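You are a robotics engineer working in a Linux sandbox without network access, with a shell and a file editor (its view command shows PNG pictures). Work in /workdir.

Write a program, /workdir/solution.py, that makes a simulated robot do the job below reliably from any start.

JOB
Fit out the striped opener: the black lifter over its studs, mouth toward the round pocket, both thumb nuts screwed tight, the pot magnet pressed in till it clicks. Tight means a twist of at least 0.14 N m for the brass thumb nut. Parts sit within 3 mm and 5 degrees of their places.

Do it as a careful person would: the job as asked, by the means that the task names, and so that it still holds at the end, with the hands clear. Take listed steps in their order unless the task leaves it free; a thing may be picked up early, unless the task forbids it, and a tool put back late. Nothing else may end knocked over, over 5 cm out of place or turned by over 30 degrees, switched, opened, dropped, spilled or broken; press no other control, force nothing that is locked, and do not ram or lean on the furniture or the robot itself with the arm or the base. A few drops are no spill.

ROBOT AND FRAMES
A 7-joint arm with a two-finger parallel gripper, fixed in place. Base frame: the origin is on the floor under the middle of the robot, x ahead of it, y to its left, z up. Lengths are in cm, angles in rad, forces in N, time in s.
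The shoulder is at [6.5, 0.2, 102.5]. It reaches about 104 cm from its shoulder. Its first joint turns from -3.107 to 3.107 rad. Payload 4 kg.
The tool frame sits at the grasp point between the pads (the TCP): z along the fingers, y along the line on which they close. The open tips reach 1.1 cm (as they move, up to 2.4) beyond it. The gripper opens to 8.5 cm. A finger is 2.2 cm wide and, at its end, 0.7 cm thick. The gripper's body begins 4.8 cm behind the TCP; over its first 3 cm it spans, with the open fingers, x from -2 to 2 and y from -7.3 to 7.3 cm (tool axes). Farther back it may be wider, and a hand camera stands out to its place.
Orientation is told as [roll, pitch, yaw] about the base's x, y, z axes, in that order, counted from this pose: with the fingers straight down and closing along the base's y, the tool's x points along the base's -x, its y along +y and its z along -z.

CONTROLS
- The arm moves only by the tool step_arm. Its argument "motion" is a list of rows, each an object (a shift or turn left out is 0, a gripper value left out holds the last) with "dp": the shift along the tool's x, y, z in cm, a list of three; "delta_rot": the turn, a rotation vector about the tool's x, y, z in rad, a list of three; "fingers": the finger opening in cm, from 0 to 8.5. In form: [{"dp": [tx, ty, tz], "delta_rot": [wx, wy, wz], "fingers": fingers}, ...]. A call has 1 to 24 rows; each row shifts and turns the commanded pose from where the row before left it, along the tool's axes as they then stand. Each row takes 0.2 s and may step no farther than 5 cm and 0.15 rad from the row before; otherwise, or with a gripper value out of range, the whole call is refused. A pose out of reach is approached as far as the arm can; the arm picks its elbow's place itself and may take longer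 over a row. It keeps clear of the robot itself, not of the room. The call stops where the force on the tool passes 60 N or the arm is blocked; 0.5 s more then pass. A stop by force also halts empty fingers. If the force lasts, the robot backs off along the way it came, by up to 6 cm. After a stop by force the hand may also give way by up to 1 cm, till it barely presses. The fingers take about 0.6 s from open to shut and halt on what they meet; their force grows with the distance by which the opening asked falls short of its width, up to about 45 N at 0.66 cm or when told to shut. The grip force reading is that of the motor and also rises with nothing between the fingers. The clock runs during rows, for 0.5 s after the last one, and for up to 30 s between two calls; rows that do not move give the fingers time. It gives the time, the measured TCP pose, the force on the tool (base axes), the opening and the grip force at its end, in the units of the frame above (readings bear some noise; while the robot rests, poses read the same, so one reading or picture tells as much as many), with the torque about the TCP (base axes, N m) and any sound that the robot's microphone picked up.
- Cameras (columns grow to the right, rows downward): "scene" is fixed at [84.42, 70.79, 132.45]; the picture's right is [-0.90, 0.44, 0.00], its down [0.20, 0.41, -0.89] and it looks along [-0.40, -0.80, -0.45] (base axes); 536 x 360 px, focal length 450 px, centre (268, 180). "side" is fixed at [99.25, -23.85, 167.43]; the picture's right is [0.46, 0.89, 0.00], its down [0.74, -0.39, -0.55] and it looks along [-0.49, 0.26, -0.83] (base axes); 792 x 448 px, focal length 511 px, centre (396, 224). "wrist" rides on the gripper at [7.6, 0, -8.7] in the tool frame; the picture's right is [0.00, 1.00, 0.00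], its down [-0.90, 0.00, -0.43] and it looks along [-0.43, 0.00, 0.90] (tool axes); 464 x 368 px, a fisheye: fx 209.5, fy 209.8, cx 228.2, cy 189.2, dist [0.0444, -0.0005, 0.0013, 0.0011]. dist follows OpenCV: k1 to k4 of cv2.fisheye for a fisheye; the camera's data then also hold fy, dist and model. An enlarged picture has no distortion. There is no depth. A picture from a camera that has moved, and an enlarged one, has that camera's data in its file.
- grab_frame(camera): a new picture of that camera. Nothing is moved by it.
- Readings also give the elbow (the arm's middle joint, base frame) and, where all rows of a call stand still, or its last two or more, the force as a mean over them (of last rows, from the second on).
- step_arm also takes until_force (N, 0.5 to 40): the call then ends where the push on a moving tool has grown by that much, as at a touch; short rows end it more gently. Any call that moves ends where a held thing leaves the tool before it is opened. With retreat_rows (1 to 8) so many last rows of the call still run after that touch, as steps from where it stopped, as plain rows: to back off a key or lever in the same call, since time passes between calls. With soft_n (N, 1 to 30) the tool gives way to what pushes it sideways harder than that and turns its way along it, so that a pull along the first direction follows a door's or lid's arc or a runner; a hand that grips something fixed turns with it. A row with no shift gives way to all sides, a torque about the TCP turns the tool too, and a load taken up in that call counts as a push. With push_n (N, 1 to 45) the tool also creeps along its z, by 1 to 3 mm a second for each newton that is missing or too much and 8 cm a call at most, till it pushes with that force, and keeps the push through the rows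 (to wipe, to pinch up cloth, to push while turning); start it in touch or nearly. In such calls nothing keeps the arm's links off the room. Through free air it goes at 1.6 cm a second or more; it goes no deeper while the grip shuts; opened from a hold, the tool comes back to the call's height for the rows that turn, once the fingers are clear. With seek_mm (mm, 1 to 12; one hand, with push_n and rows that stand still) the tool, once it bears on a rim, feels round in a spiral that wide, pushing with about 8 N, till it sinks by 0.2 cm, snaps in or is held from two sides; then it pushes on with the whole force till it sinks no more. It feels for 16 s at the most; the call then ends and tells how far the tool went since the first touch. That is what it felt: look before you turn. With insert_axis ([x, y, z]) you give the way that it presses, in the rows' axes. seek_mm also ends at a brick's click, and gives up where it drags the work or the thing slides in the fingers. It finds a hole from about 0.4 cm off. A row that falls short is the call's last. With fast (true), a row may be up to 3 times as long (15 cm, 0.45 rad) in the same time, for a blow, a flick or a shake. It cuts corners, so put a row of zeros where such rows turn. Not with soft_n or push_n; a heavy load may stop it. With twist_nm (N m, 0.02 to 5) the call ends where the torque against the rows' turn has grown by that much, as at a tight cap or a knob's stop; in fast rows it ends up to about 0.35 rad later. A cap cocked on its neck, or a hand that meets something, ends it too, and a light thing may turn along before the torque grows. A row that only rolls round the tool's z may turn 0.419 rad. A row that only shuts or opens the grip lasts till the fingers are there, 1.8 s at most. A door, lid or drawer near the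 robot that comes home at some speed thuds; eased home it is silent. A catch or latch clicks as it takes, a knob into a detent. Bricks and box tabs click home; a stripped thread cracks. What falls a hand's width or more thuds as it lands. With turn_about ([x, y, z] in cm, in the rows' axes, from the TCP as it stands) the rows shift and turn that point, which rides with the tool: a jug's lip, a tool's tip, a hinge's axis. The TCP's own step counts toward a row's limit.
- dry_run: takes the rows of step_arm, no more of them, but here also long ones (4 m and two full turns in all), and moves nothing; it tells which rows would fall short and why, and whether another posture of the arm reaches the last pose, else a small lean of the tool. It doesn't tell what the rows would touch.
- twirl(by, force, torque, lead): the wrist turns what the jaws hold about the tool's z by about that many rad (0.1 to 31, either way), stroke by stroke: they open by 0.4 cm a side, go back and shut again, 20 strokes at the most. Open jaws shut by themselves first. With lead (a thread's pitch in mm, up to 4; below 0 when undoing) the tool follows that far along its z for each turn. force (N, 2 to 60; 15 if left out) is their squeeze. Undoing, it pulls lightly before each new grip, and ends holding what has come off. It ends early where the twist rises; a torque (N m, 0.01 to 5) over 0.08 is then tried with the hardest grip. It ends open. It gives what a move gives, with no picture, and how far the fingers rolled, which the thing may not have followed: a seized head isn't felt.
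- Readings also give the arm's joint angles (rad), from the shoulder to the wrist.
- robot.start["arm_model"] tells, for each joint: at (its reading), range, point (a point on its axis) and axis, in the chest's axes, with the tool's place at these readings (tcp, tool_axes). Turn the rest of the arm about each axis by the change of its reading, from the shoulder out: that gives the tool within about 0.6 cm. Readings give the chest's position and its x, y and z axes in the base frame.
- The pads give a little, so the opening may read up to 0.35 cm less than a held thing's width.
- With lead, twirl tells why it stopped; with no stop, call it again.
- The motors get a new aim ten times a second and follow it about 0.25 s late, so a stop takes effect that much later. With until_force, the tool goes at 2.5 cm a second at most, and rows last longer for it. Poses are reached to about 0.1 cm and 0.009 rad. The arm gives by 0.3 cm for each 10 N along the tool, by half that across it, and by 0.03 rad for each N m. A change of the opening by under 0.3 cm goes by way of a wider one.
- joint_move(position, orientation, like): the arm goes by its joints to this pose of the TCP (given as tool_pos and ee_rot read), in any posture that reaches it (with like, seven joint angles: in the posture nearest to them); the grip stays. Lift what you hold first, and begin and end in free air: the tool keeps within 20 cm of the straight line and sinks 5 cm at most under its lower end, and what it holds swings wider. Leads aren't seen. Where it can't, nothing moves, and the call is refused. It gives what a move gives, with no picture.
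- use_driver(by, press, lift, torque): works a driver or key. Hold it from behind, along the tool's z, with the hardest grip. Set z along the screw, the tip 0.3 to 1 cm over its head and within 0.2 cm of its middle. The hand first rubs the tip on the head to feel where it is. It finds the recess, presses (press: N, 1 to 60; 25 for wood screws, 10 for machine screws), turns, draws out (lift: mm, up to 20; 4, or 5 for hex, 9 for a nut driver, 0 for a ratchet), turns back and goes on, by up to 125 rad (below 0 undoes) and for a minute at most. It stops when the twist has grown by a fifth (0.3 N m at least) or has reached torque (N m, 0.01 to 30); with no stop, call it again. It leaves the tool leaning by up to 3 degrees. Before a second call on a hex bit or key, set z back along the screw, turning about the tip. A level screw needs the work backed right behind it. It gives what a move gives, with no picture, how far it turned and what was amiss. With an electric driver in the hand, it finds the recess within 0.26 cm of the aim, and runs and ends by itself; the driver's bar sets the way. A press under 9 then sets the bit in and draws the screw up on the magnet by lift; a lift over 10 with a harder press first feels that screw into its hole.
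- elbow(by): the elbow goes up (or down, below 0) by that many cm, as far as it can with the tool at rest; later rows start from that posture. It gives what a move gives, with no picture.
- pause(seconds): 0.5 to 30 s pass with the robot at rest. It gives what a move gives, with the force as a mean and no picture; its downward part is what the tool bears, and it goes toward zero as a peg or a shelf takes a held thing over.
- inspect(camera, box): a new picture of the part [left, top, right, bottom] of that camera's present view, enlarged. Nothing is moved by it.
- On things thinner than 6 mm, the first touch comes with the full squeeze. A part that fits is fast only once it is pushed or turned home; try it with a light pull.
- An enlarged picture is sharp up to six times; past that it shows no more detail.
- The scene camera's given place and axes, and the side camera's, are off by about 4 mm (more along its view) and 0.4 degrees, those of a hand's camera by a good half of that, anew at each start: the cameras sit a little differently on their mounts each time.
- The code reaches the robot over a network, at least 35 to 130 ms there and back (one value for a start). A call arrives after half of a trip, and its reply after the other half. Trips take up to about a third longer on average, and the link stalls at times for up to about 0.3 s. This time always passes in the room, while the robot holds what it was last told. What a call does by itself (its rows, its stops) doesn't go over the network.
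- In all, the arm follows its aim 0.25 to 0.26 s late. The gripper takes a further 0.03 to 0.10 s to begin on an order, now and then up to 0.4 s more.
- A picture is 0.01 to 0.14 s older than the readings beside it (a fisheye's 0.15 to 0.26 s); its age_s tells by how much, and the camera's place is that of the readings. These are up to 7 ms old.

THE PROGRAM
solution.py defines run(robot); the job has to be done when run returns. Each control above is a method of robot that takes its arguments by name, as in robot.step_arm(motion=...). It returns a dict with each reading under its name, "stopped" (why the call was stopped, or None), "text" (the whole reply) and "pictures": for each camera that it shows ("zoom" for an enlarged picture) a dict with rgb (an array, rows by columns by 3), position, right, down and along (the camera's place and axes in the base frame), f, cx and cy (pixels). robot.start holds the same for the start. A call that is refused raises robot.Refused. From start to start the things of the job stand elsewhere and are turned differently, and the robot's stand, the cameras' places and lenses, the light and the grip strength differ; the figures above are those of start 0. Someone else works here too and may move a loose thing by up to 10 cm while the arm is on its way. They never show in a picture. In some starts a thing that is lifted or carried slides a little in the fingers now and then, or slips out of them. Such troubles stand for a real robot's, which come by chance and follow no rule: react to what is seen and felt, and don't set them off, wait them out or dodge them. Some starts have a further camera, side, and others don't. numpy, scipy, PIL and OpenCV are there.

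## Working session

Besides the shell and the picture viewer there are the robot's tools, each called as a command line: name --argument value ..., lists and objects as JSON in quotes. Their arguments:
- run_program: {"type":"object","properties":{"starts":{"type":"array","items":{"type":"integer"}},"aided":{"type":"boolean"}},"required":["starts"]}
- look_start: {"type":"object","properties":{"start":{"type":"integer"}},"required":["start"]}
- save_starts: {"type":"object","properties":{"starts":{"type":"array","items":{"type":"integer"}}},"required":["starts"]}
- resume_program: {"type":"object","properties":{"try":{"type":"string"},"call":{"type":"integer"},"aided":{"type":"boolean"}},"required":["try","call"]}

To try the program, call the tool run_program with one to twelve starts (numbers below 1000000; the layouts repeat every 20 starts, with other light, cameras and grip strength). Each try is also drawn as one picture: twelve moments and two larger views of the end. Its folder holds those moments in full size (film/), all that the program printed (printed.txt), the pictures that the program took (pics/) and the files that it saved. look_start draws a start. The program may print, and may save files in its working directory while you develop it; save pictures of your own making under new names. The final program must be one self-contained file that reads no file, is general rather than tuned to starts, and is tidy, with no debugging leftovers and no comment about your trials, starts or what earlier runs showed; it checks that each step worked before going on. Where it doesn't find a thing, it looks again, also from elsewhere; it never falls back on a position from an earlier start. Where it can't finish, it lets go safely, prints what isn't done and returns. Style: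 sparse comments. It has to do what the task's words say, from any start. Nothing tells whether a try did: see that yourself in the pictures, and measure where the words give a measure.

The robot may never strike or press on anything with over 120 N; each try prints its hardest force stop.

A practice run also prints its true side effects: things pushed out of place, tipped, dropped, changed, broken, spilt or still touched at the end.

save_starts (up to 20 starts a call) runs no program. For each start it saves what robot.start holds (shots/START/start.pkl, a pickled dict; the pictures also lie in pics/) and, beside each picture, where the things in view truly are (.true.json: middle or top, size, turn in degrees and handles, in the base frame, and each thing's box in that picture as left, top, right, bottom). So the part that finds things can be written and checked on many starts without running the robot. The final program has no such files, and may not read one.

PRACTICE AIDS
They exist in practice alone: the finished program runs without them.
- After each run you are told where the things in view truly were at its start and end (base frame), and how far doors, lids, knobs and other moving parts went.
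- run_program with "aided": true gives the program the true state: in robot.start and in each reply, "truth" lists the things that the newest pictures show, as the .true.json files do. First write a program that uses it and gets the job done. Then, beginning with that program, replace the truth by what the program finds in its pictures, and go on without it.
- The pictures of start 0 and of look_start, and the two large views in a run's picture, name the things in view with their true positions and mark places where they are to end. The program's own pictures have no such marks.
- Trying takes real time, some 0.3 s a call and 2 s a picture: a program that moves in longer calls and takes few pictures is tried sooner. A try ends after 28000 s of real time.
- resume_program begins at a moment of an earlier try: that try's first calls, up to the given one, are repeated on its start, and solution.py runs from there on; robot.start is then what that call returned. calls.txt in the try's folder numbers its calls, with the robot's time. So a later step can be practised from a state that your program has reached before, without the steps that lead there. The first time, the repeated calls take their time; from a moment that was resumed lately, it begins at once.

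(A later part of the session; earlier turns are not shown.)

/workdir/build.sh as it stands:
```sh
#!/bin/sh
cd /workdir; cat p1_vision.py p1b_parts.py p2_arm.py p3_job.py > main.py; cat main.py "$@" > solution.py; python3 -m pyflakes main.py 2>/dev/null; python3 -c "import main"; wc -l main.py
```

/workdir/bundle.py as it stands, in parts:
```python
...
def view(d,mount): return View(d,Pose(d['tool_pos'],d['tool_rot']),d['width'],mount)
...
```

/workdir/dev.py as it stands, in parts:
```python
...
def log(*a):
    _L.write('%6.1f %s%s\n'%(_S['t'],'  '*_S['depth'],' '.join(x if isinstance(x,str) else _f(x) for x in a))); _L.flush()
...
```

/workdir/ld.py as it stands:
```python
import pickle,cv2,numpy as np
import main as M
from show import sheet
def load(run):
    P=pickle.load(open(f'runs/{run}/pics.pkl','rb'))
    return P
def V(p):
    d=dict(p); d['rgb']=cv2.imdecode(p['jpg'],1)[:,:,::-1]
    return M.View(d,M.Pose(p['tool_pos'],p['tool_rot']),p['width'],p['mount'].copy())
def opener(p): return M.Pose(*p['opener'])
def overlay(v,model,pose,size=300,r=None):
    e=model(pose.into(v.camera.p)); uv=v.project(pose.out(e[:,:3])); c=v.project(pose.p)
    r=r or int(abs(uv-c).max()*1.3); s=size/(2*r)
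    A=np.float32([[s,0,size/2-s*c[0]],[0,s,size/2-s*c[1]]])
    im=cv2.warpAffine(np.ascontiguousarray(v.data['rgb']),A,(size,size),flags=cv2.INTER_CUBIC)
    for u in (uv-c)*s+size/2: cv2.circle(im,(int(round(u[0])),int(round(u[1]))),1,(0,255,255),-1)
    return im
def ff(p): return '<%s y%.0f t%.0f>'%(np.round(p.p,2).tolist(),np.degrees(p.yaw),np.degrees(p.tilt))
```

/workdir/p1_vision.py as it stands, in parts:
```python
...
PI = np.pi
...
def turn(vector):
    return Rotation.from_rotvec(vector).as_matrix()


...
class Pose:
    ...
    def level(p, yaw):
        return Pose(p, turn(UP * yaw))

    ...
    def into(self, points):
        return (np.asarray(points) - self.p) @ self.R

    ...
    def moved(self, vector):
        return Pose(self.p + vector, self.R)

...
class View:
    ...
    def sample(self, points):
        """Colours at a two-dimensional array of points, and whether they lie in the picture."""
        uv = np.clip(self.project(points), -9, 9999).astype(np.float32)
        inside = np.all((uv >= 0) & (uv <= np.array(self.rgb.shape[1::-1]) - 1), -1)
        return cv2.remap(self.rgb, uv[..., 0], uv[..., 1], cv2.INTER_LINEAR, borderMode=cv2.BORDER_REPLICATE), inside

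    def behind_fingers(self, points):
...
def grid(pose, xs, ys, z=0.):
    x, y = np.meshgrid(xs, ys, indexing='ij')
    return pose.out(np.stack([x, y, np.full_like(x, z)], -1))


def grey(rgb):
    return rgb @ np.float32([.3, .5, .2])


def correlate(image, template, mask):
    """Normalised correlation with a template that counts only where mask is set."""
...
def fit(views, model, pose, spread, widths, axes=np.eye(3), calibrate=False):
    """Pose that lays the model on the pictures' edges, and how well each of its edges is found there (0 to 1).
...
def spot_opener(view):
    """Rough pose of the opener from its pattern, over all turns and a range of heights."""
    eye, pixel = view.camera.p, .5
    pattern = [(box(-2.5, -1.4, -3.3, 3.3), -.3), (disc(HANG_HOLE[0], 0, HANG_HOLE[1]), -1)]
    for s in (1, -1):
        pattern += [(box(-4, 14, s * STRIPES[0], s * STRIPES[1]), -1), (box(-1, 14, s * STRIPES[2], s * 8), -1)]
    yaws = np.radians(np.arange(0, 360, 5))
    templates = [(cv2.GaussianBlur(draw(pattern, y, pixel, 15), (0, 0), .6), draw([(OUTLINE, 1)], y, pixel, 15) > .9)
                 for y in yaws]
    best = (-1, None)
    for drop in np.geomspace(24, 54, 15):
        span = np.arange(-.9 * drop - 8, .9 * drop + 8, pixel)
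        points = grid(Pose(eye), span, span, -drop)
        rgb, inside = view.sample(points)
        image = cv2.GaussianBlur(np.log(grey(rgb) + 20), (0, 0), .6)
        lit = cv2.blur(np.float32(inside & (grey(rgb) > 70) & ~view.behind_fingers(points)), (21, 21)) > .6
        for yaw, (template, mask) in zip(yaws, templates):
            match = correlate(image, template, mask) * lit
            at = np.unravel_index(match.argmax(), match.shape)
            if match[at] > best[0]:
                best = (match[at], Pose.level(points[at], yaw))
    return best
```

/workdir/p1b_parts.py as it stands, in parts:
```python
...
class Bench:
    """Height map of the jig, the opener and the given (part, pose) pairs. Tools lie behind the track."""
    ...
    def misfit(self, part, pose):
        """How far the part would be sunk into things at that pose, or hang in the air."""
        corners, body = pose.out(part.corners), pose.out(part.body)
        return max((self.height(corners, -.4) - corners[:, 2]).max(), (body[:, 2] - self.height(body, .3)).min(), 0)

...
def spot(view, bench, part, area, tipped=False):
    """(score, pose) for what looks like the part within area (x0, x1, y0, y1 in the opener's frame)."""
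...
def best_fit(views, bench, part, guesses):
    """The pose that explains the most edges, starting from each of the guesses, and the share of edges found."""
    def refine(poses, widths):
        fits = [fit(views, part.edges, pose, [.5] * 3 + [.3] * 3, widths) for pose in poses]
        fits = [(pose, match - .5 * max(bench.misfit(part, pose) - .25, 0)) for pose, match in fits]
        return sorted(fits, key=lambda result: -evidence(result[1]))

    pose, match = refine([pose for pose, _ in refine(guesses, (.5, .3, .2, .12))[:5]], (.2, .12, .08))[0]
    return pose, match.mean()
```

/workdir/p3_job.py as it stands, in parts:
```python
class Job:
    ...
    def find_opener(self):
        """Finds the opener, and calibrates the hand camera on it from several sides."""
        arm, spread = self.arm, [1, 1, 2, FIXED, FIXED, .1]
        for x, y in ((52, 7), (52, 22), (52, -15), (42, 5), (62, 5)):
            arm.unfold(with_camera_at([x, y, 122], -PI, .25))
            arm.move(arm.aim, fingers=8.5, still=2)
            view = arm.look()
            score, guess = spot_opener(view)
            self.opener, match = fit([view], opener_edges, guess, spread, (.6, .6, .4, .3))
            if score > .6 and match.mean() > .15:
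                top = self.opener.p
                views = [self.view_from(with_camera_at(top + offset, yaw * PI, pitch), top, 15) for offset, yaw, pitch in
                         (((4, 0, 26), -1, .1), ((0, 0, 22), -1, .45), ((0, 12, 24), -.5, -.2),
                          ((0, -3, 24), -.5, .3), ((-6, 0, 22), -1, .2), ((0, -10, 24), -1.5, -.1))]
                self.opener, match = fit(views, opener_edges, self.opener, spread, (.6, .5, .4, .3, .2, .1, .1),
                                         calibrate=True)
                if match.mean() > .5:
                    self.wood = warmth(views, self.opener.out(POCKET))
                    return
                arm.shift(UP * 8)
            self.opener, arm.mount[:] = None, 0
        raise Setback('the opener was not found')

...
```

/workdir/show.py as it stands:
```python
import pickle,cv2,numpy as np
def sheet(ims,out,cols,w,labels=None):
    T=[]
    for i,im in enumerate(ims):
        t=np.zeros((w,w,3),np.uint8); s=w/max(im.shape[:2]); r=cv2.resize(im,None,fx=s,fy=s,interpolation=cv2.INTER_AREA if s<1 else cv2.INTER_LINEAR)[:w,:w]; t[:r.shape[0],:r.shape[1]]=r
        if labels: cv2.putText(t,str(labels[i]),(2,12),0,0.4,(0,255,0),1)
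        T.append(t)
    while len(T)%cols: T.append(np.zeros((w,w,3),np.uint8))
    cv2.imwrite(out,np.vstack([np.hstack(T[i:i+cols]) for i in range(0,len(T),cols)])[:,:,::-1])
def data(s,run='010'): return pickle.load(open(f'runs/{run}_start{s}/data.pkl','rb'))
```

```bash
cd /workdir && python3 - <<'E'
import re
s=open('p1_vision.py').read()
old=s[s.index("    best = (-1, None)\n"):]
new='''    hits = []
    for drop in np.geomspace(24, 54, 15):
        span = np.arange(-.9 * drop - 8, .9 * drop + 8, pixel)
        points = grid(Pose(eye), span, span, -drop)
        rgb, inside = view.sample(points)
        image = cv2.GaussianBlur(np.log(grey(rgb) + 20), (0, 0), .6)
        lit = cv2.blur(np.float32(inside & (grey(rgb) > 70) & ~view.behind_fingers(points)), (21, 21)) > .6
        match = np.array([correlate(image, template, mask) * lit for template, mask in templates])
        for _ in range(2):
            k, i, j = np.unravel_index(match.argmax(), match.shape)
            if match[k, i, j] > .6:
                hits.append(Pose.level(points[i, j], yaws[k]))
            match[:, max(i - 20, 0):i + 20, max(j - 20, 0):j + 20] = 0
    return hits
'''
s=s.replace(old,new).replace('"""Rough pose of the opener from its pattern, over all turns and a range of heights."""','"""Poses at which the picture shows something like the opener\'s pattern, over all turns and a range of heights."""')
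open('p1_vision.py','w').write(s)

s=open('p1b_parts.py').read()
s=s.replace('''    pose, match = refine([pose for pose, _ in refine(guesses, (.5, .3, .2, .12))[:5]], (.2, .12, .08))[0]
''','''    poses = [pose for pose, _ in refine(guesses, (.5, .3, .2, .12))[:5]]
    if part.round:
        poses += [pose @ Pose([0, 0, 0], turn([PI, 0, 0])) for pose in poses]
    pose, match = refine(poses, (.3, .2, .12, .08))[0]
''')
open('p1b_parts.py','w').write(s)

s=open('p3_job.py').read()
old=s[s.index("            score, guess = spot_opener(view)"):s.index("                top = self.opener.p\n")]
new='''            fits = [fit([view], opener_edges, guess, spread, (.6, .6, .4, .3)) for guess in spot_opener(view)]
            fits = [(pose, match) for pose, match in fits if match.mean() > .15]
            if fits:
                self.opener = max(fits, key=lambda result: result[1].sum())[0]
'''
s=s.replace(old,new)
open('p3_job.py','w').write(s)
E
./build.sh dev.py
cat > t20.py <<'E'
from ld import *
import glob,time
for d in sorted(glob.glob('runs/016_*')):
    P=load(d[5:]); t=time.time()
    v=V(P[0]); fits=[M.fit([v],M.opener_edges,g,[1,1,2,1e-4,1e-4,.1],(.6,.6,.4,.3)) for g in M.spot_opener(v)]
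    fits.sort(key=lambda r:-r[1].sum())
    print(d[5:],len(fits),[(ff(p),round(m.mean(),2),round(m.sum())) for p,m in fits[:3]],'%.1fs'%(time.time()-t))
P=load('016_start23'); b=M.Bench(opener(P[86])); vs=[V(P[i]) for i in (85,86,87,88)]
x,y,_=b.opener.into([68.5,29.9,84]); hits=[p for _,p in M.spot(vs[0],b,M.NUT,(x-1.6,x+1.6,y-1.6,y+1.6),True)][:30]
hits+=[p.moved(M.UP*z) for p in hits for z in (-.7,.7)]; t=time.time(); p,s=M.best_fit(vs,b,M.NUT,hits); print(ff(p),s,b.misfit(M.NUT,p),time.time()-t)
E
python3 t20.py
```

```text
1142 main.py
016_start22 30 [('<[64.41, -13.22, 70.29] y-90 t0>', np.float64(0.09), 25), ('<[64.52, 23.97, 68.03] y-90 t0>', np.float64(0.08), 21), ('<[64.04, 18.21, 77.45] y-90 t0>', np.float64(0.07), 19)] 29.2s
016_start23 30 [('<[54.62, 3.43, 86.49] y-90 t0>', np.float64(0.38), 107), ('<[54.61, 3.44, 86.5] y-90 t0>', np.float64(0.38), 107), ('<[54.61, 3.43, 86.5] y-90 t0>', np.float64(0.38), 107)] 28.2s
016_start24 30 [('<[49.77, 8.83, 86.02] y-90 t0>', np.float64(0.3), 83), ('<[49.77, 8.82, 86.0] y-90 t0>', np.float64(0.29), 82), ('<[49.77, 8.82, 85.99] y-90 t0>', np.float64(0.29), 82)] 28.2s
016_start25 30 [('<[49.5, 3.49, 85.46] y-90 t0>', np.float64(0.43), 121), ('<[49.51, 3.49, 85.47] y-90 t0>', np.float64(0.42), 119), ('<[49.5, 3.49, 85.46] y-90 t0>', np.float64(0.4), 113)] 32.7s
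016_start26 30 [('<[59.58, 8.39, 86.54] y-90 t0>', np.float64(0.43), 121), ('<[59.58, 8.39, 86.53] y-90 t0>', np.float64(0.43), 121), ('<[59.58, 8.38, 86.53] y-90 t0>', np.float64(0.43), 120)] 32.1s
016_start27 30 [('<[54.44, 13.56, 86.25] y-90 t0>', np.float64(0.43), 121), ('<[54.44, 13.57, 86.27] y-90 t0>', np.float64(0.43), 119), ('<[54.44, 13.56, 86.26] y-90 t0>', np.float64(0.43), 119)] 31.6s
016_start28 30 [('<[49.57, 3.08, 85.99] y-90 t0>', np.float64(0.42), 117), ('<[49.58, 3.09, 86.03] y-90 t0>', np.float64(0.42), 117), ('<[49.56, 3.08, 86.01] y-90 t0>', np.float64(0.41), 115)] 31.9s
016_start30 30 [('<[49.55, 8.45, 85.84] y-90 t0>', np.float64(0.41), 114), ('<[49.54, 8.46, 85.83] y-90 t0>', np.float64(0.4), 111), ('<[49.54, 8.45, 85.84] y-90 t0>', np.float64(0.39), 110)] 31.9s
016_start31 30 [('<[59.43, 8.53, 86.75] y-90 t0>', np.float64(0.48), 135), ('<[59.43, 8.54, 86.73] y-90 t0>', np.float64(0.48), 134), ('<[59.43, 8.53, 86.73] y-90 t0>', np.float64(0.47), 132)] 31.6s
016_start32 30 [('<[54.58, 13.62, 86.35] y-90 t0>', np.float64(0.34), 96), ('<[54.57, 13.62, 86.34] y-90 t0>', np.float64(0.34), 96), ('<[54.58, 13.62, 86.34] y-90 t0>', np.float64(0.34), 95)] 30.4s
<[68.43, 29.89, 83.49] y19 t141> 0.7311277235218674 0 6.247449159622192
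```

```bash
cd /workdir && cat > t21.py <<'E'
from ld import *
P=load('016_start22'); Q=load('016_start24')
a=np.hstack([np.ascontiguousarray(V(p).data['rgb']) for p in (P[0],Q[0])])
cv2.imwrite('pics/t21.png',a[:,:,::-1]); print(P[0]['tool_pos'],Q[0]['tool_pos'],[ (t['name'],t['centre']) for t in P[0]['truth']][:8])
E
python3 t21.py; grep -n "pic V[0-3] " runs/016_start22/log.txt | cut -c1-200; head -c 1500 runs/016_start22/log.txt
```

```text
[ 52.8    4.99 111.66] [ 52.77   4.96 111.71] [('black lifter', [45.9, -15.1, 84.1]), ('brass thumb nut', [36.1, 33.1, 83.8]), ('brass thumb nut', [40.6, 32.3, 83.8]), ('pot magnet', [48.7, 33.7, 83.6]), ('battery pack', [72.5, 6.1, 93.5]), ('battery latch', [72.5, 2.3, 92.1]), ('striped opener', [44.5, 13.5, 85.9]), ('sander switch', [71.8, 18.7, 94.3])]
5:   8.3   pic V0 lifter[45.9, -15.1, 84.1] y-28 t0 mb nut[36.1, 33.1, 83.8] y-95 t0 mb nut[40.6, 32.3, 83.8] y152 t0 magnet[48.7, 33.7, 83.6] y-159 t0
8:  44.5   pic V1 lifter[45.9, -15.1, 84.1] y-28 t0 mb nut[36.1, 33.1, 83.8] y-95 t0 mb nut[40.6, 32.3, 83.8] y152 t0 magnet[48.7, 33.7, 83.6] y-159 t0
10:  46.2   pic V2 lifter[45.9, -15.1, 84.1] y-28 t0 mb nut[36.1, 33.1, 83.8] y-95 t0 mb nut[40.6, 32.3, 83.8] y152 t0 magnet[48.7, 33.7, 83.6] y-159 t0
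12:  49.5   pic V3 lifter[45.9, -15.1, 84.1] y-28 t0 mb nut[36.1, 33.1, 83.8] y-95 t0 mb nut[40.6, 32.3, 83.8] y152 t0 magnet[48.7, 33.7, 83.6] y-159 t0
   0.0 . [21.08, 31.18, 117.13] [0.0, 0.0, 0.0] F [-0.7, 0.4, 0.3] T [0.01, -0.02, 0.02] w 8.510 j [0.03, 1.38, 1.69, 2.03] 
   0.0 > find_opener 
   7.1   . [52.83, 4.97, 111.66] [-0.005, 0.252, 3.14] F [0.7, -0.1, 0.9] T [0.0, -0.01, -0.03] w 8.510 j [-0.12, 1.44, 1.25, -0.15] 
   8.3   . [52.8, 4.99, 111.66] [-0.003, 0.252, 3.14] F [0.3, -0.1, -0.8] T [0.01, -0.01, 0.01] w 8.510 j [-0.12, 1.44, 1.25, -0.15] 
   8.3   pic V0 lifter[45.9, -15.1, 84.1] y-28 t0 mb nut[36.1, 33.1, 83.8] y-95 t0 mb nut[40.6, 32.3, 83.8] y152 t0 magnet[48.7, 33.7, 83.6] y-159 t0
   8.3   < fit [V0] opener_edges [<[7.85, -15.54, 75.44] y174.1 t0.0>, m0.02/280]
  44.5   . [5.07, -15.54, 92.27] [0.004, 0.1, -3.14] F [-0.3, 0.3, 0.1] T [-0.01, 0.0, 0.0] w 8.510 j [-2.58, 2.46, 1.85, -0.39] 
  44.5   pic V1 lifter[45.9, -15.1, 84.1] y-28 t0 mb nut[36.1, 33.1, 83.8] y-95 t0 mb nut[40.6, 32.3, 83.8] y152 t0 magnet[48.7, 33.7, 83.6] y-159 t0
  46.2   . [4.81, -15.65, 86.16] [0.003, 0.449, -3.14] F [0.2, 0.8, -0.3] T [0.01, 0.03, -0.04] w 8.510 j [-2.57, 2.52, 1.86, -0.01] 
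  46.2   pic V2 lifter[45.9, -15.1, 84.1] y-28 t0 mb nut[36.1, 33.1, 83.8] y-95 t0 mb nut[40.6, 32.3, 83.8] y152 t0 magnet[48.7, 33.7, 83.6] y-159 t0
  49.5   . [6.63, -13.89, 90.14] [0.0, 0.045, -2.171] F [-0.4, 0.0, -0.7] T [-0.02, 0.02, -0.02] w 8.510 j [-2.45, 2.53, 1.74, 0.46] out of reach, approached as far as the arm can: row 13 (row 13: the arm would meet the robot's body; short by 0.4 cm and 0.087 rad)
  49.5   pic V3 lifter[4
```

View /workdir/pics/t21.png

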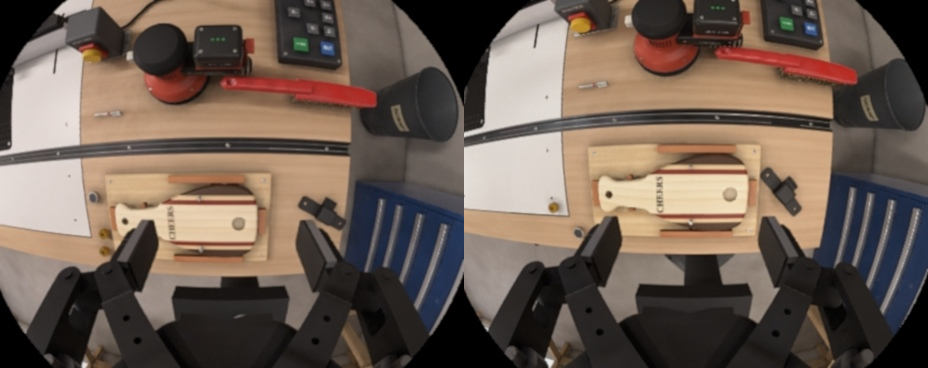

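```bash
cd /workdir && python3 - <<'E'
s=open('p1_vision.py').read()
old=s[s.index("        image = cv2.GaussianBlur(np.log(grey(rgb) + 20), (0, 0), .6)\n        lit"):s.index("        match = np.array([correlate")]
new='''        shows = inside & (cv2.dilate(np.uint8(view.behind_fingers(points)), np.ones((5, 5))) == 0)
        image = np.log(grey(rgb) + 20)
        image = cv2.GaussianBlur(np.where(shows, image, np.percentile(image[shows], 80)).astype(np.float32), (0, 0), .6)
        lit = cv2.blur(np.float32(shows & (grey(rgb) > 70)), (21, 21)) > .5
'''
s=s.replace(old,new)
s=s.replace('''        for _ in range(2):
            k, i, j = np.unravel_index(match.argmax(), match.shape)
            if match[k, i, j] > .6:
                hits.append(Pose.level(points[i, j], yaws[k]))
            match[:, max(i - 20, 0):i + 20, max(j - 20, 0):j + 20] = 0
''','''        k, i, j = np.unravel_index(match.argmax(), match.shape)
        if match[k, i, j] > .5:
            hits.append(Pose.level(points[i, j], yaws[k]))
''')
open('p1_vision.py','w').write(s)
E
./build.sh dev.py; sed -i '/^P=load(.016_start23.); b=/,$d' t20.py; python3 t20.py
```

```text
1142 main.py
016_start22 15 [('<[44.57, 13.7, 86.2] y-90 t0>', np.float64(0.36), 101), ('<[44.57, 13.7, 86.23] y-90 t0>', np.float64(0.36), 101), ('<[44.57, 13.72, 86.22] y-90 t0>', np.float64(0.36), 99)] 29.0s
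016_start23 15 [('<[54.62, 3.43, 86.49] y-90 t0>', np.float64(0.38), 107), ('<[54.61, 3.44, 86.5] y-90 t0>', np.float64(0.38), 107), ('<[54.61, 3.43, 86.5] y-90 t0>', np.float64(0.38), 107)] 34.2s
016_start24 15 [('<[49.77, 8.83, 86.02] y-90 t0>', np.float64(0.3), 83), ('<[49.77, 8.82, 86.0] y-90 t0>', np.float64(0.29), 82), ('<[49.77, 8.82, 85.99] y-90 t0>', np.float64(0.29), 82)] 31.2s
016_start25 15 [('<[49.5, 3.49, 85.46] y-90 t0>', np.float64(0.43), 121), ('<[49.51, 3.49, 85.47] y-90 t0>', np.float64(0.42), 119), ('<[49.51, 3.49, 85.47] y-90 t0>', np.float64(0.41), 114)] 26.0s
016_start26 15 [('<[59.58, 8.39, 86.54] y-90 t0>', np.float64(0.43), 121), ('<[59.58, 8.39, 86.53] y-90 t0>', np.float64(0.43), 121), ('<[59.58, 8.38, 86.53] y-90 t0>', np.float64(0.43), 120)] 31.2s
016_start27 15 [('<[54.44, 13.56, 86.25] y-90 t0>', np.float64(0.43), 121), ('<[54.44, 13.56, 86.26] y-90 t0>', np.float64(0.43), 119), ('<[8.08, -16.49, 74.26] y-178 t0>', np.float64(0.05), 14)] 23.2s
016_start28 15 [('<[49.57, 3.08, 85.99] y-90 t0>', np.float64(0.42), 117), ('<[49.58, 3.09, 86.03] y-90 t0>', np.float64(0.42), 117), ('<[49.56, 6.01, 85.82] y-90 t0>', np.float64(0.27), 75)] 27.4s
016_start30 15 [('<[49.55, 8.45, 85.84] y-90 t0>', np.float64(0.41), 114), ('<[49.54, 8.46, 85.83] y-90 t0>', np.float64(0.4), 111), ('<[49.54, 8.45, 85.84] y-90 t0>', np.float64(0.39), 110)] 28.7s
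016_start31 15 [('<[59.43, 8.53, 86.75] y-90 t0>', np.float64(0.48), 135), ('<[59.43, 8.54, 86.73] y-90 t0>', np.float64(0.48), 134), ('<[59.43, 8.53, 86.73] y-90 t0>', np.float64(0.47), 132)] 29.9s
016_start32 15 [('<[54.58, 13.62, 86.35] y-90 t0>', np.float64(0.34), 96), ('<[54.57, 13.62, 86.34] y-90 t0>', np.float64(0.34), 96), ('<[54.58, 13.62, 86.34] y-90 t0>', np.float64(0.34), 95)] 30.6s
```

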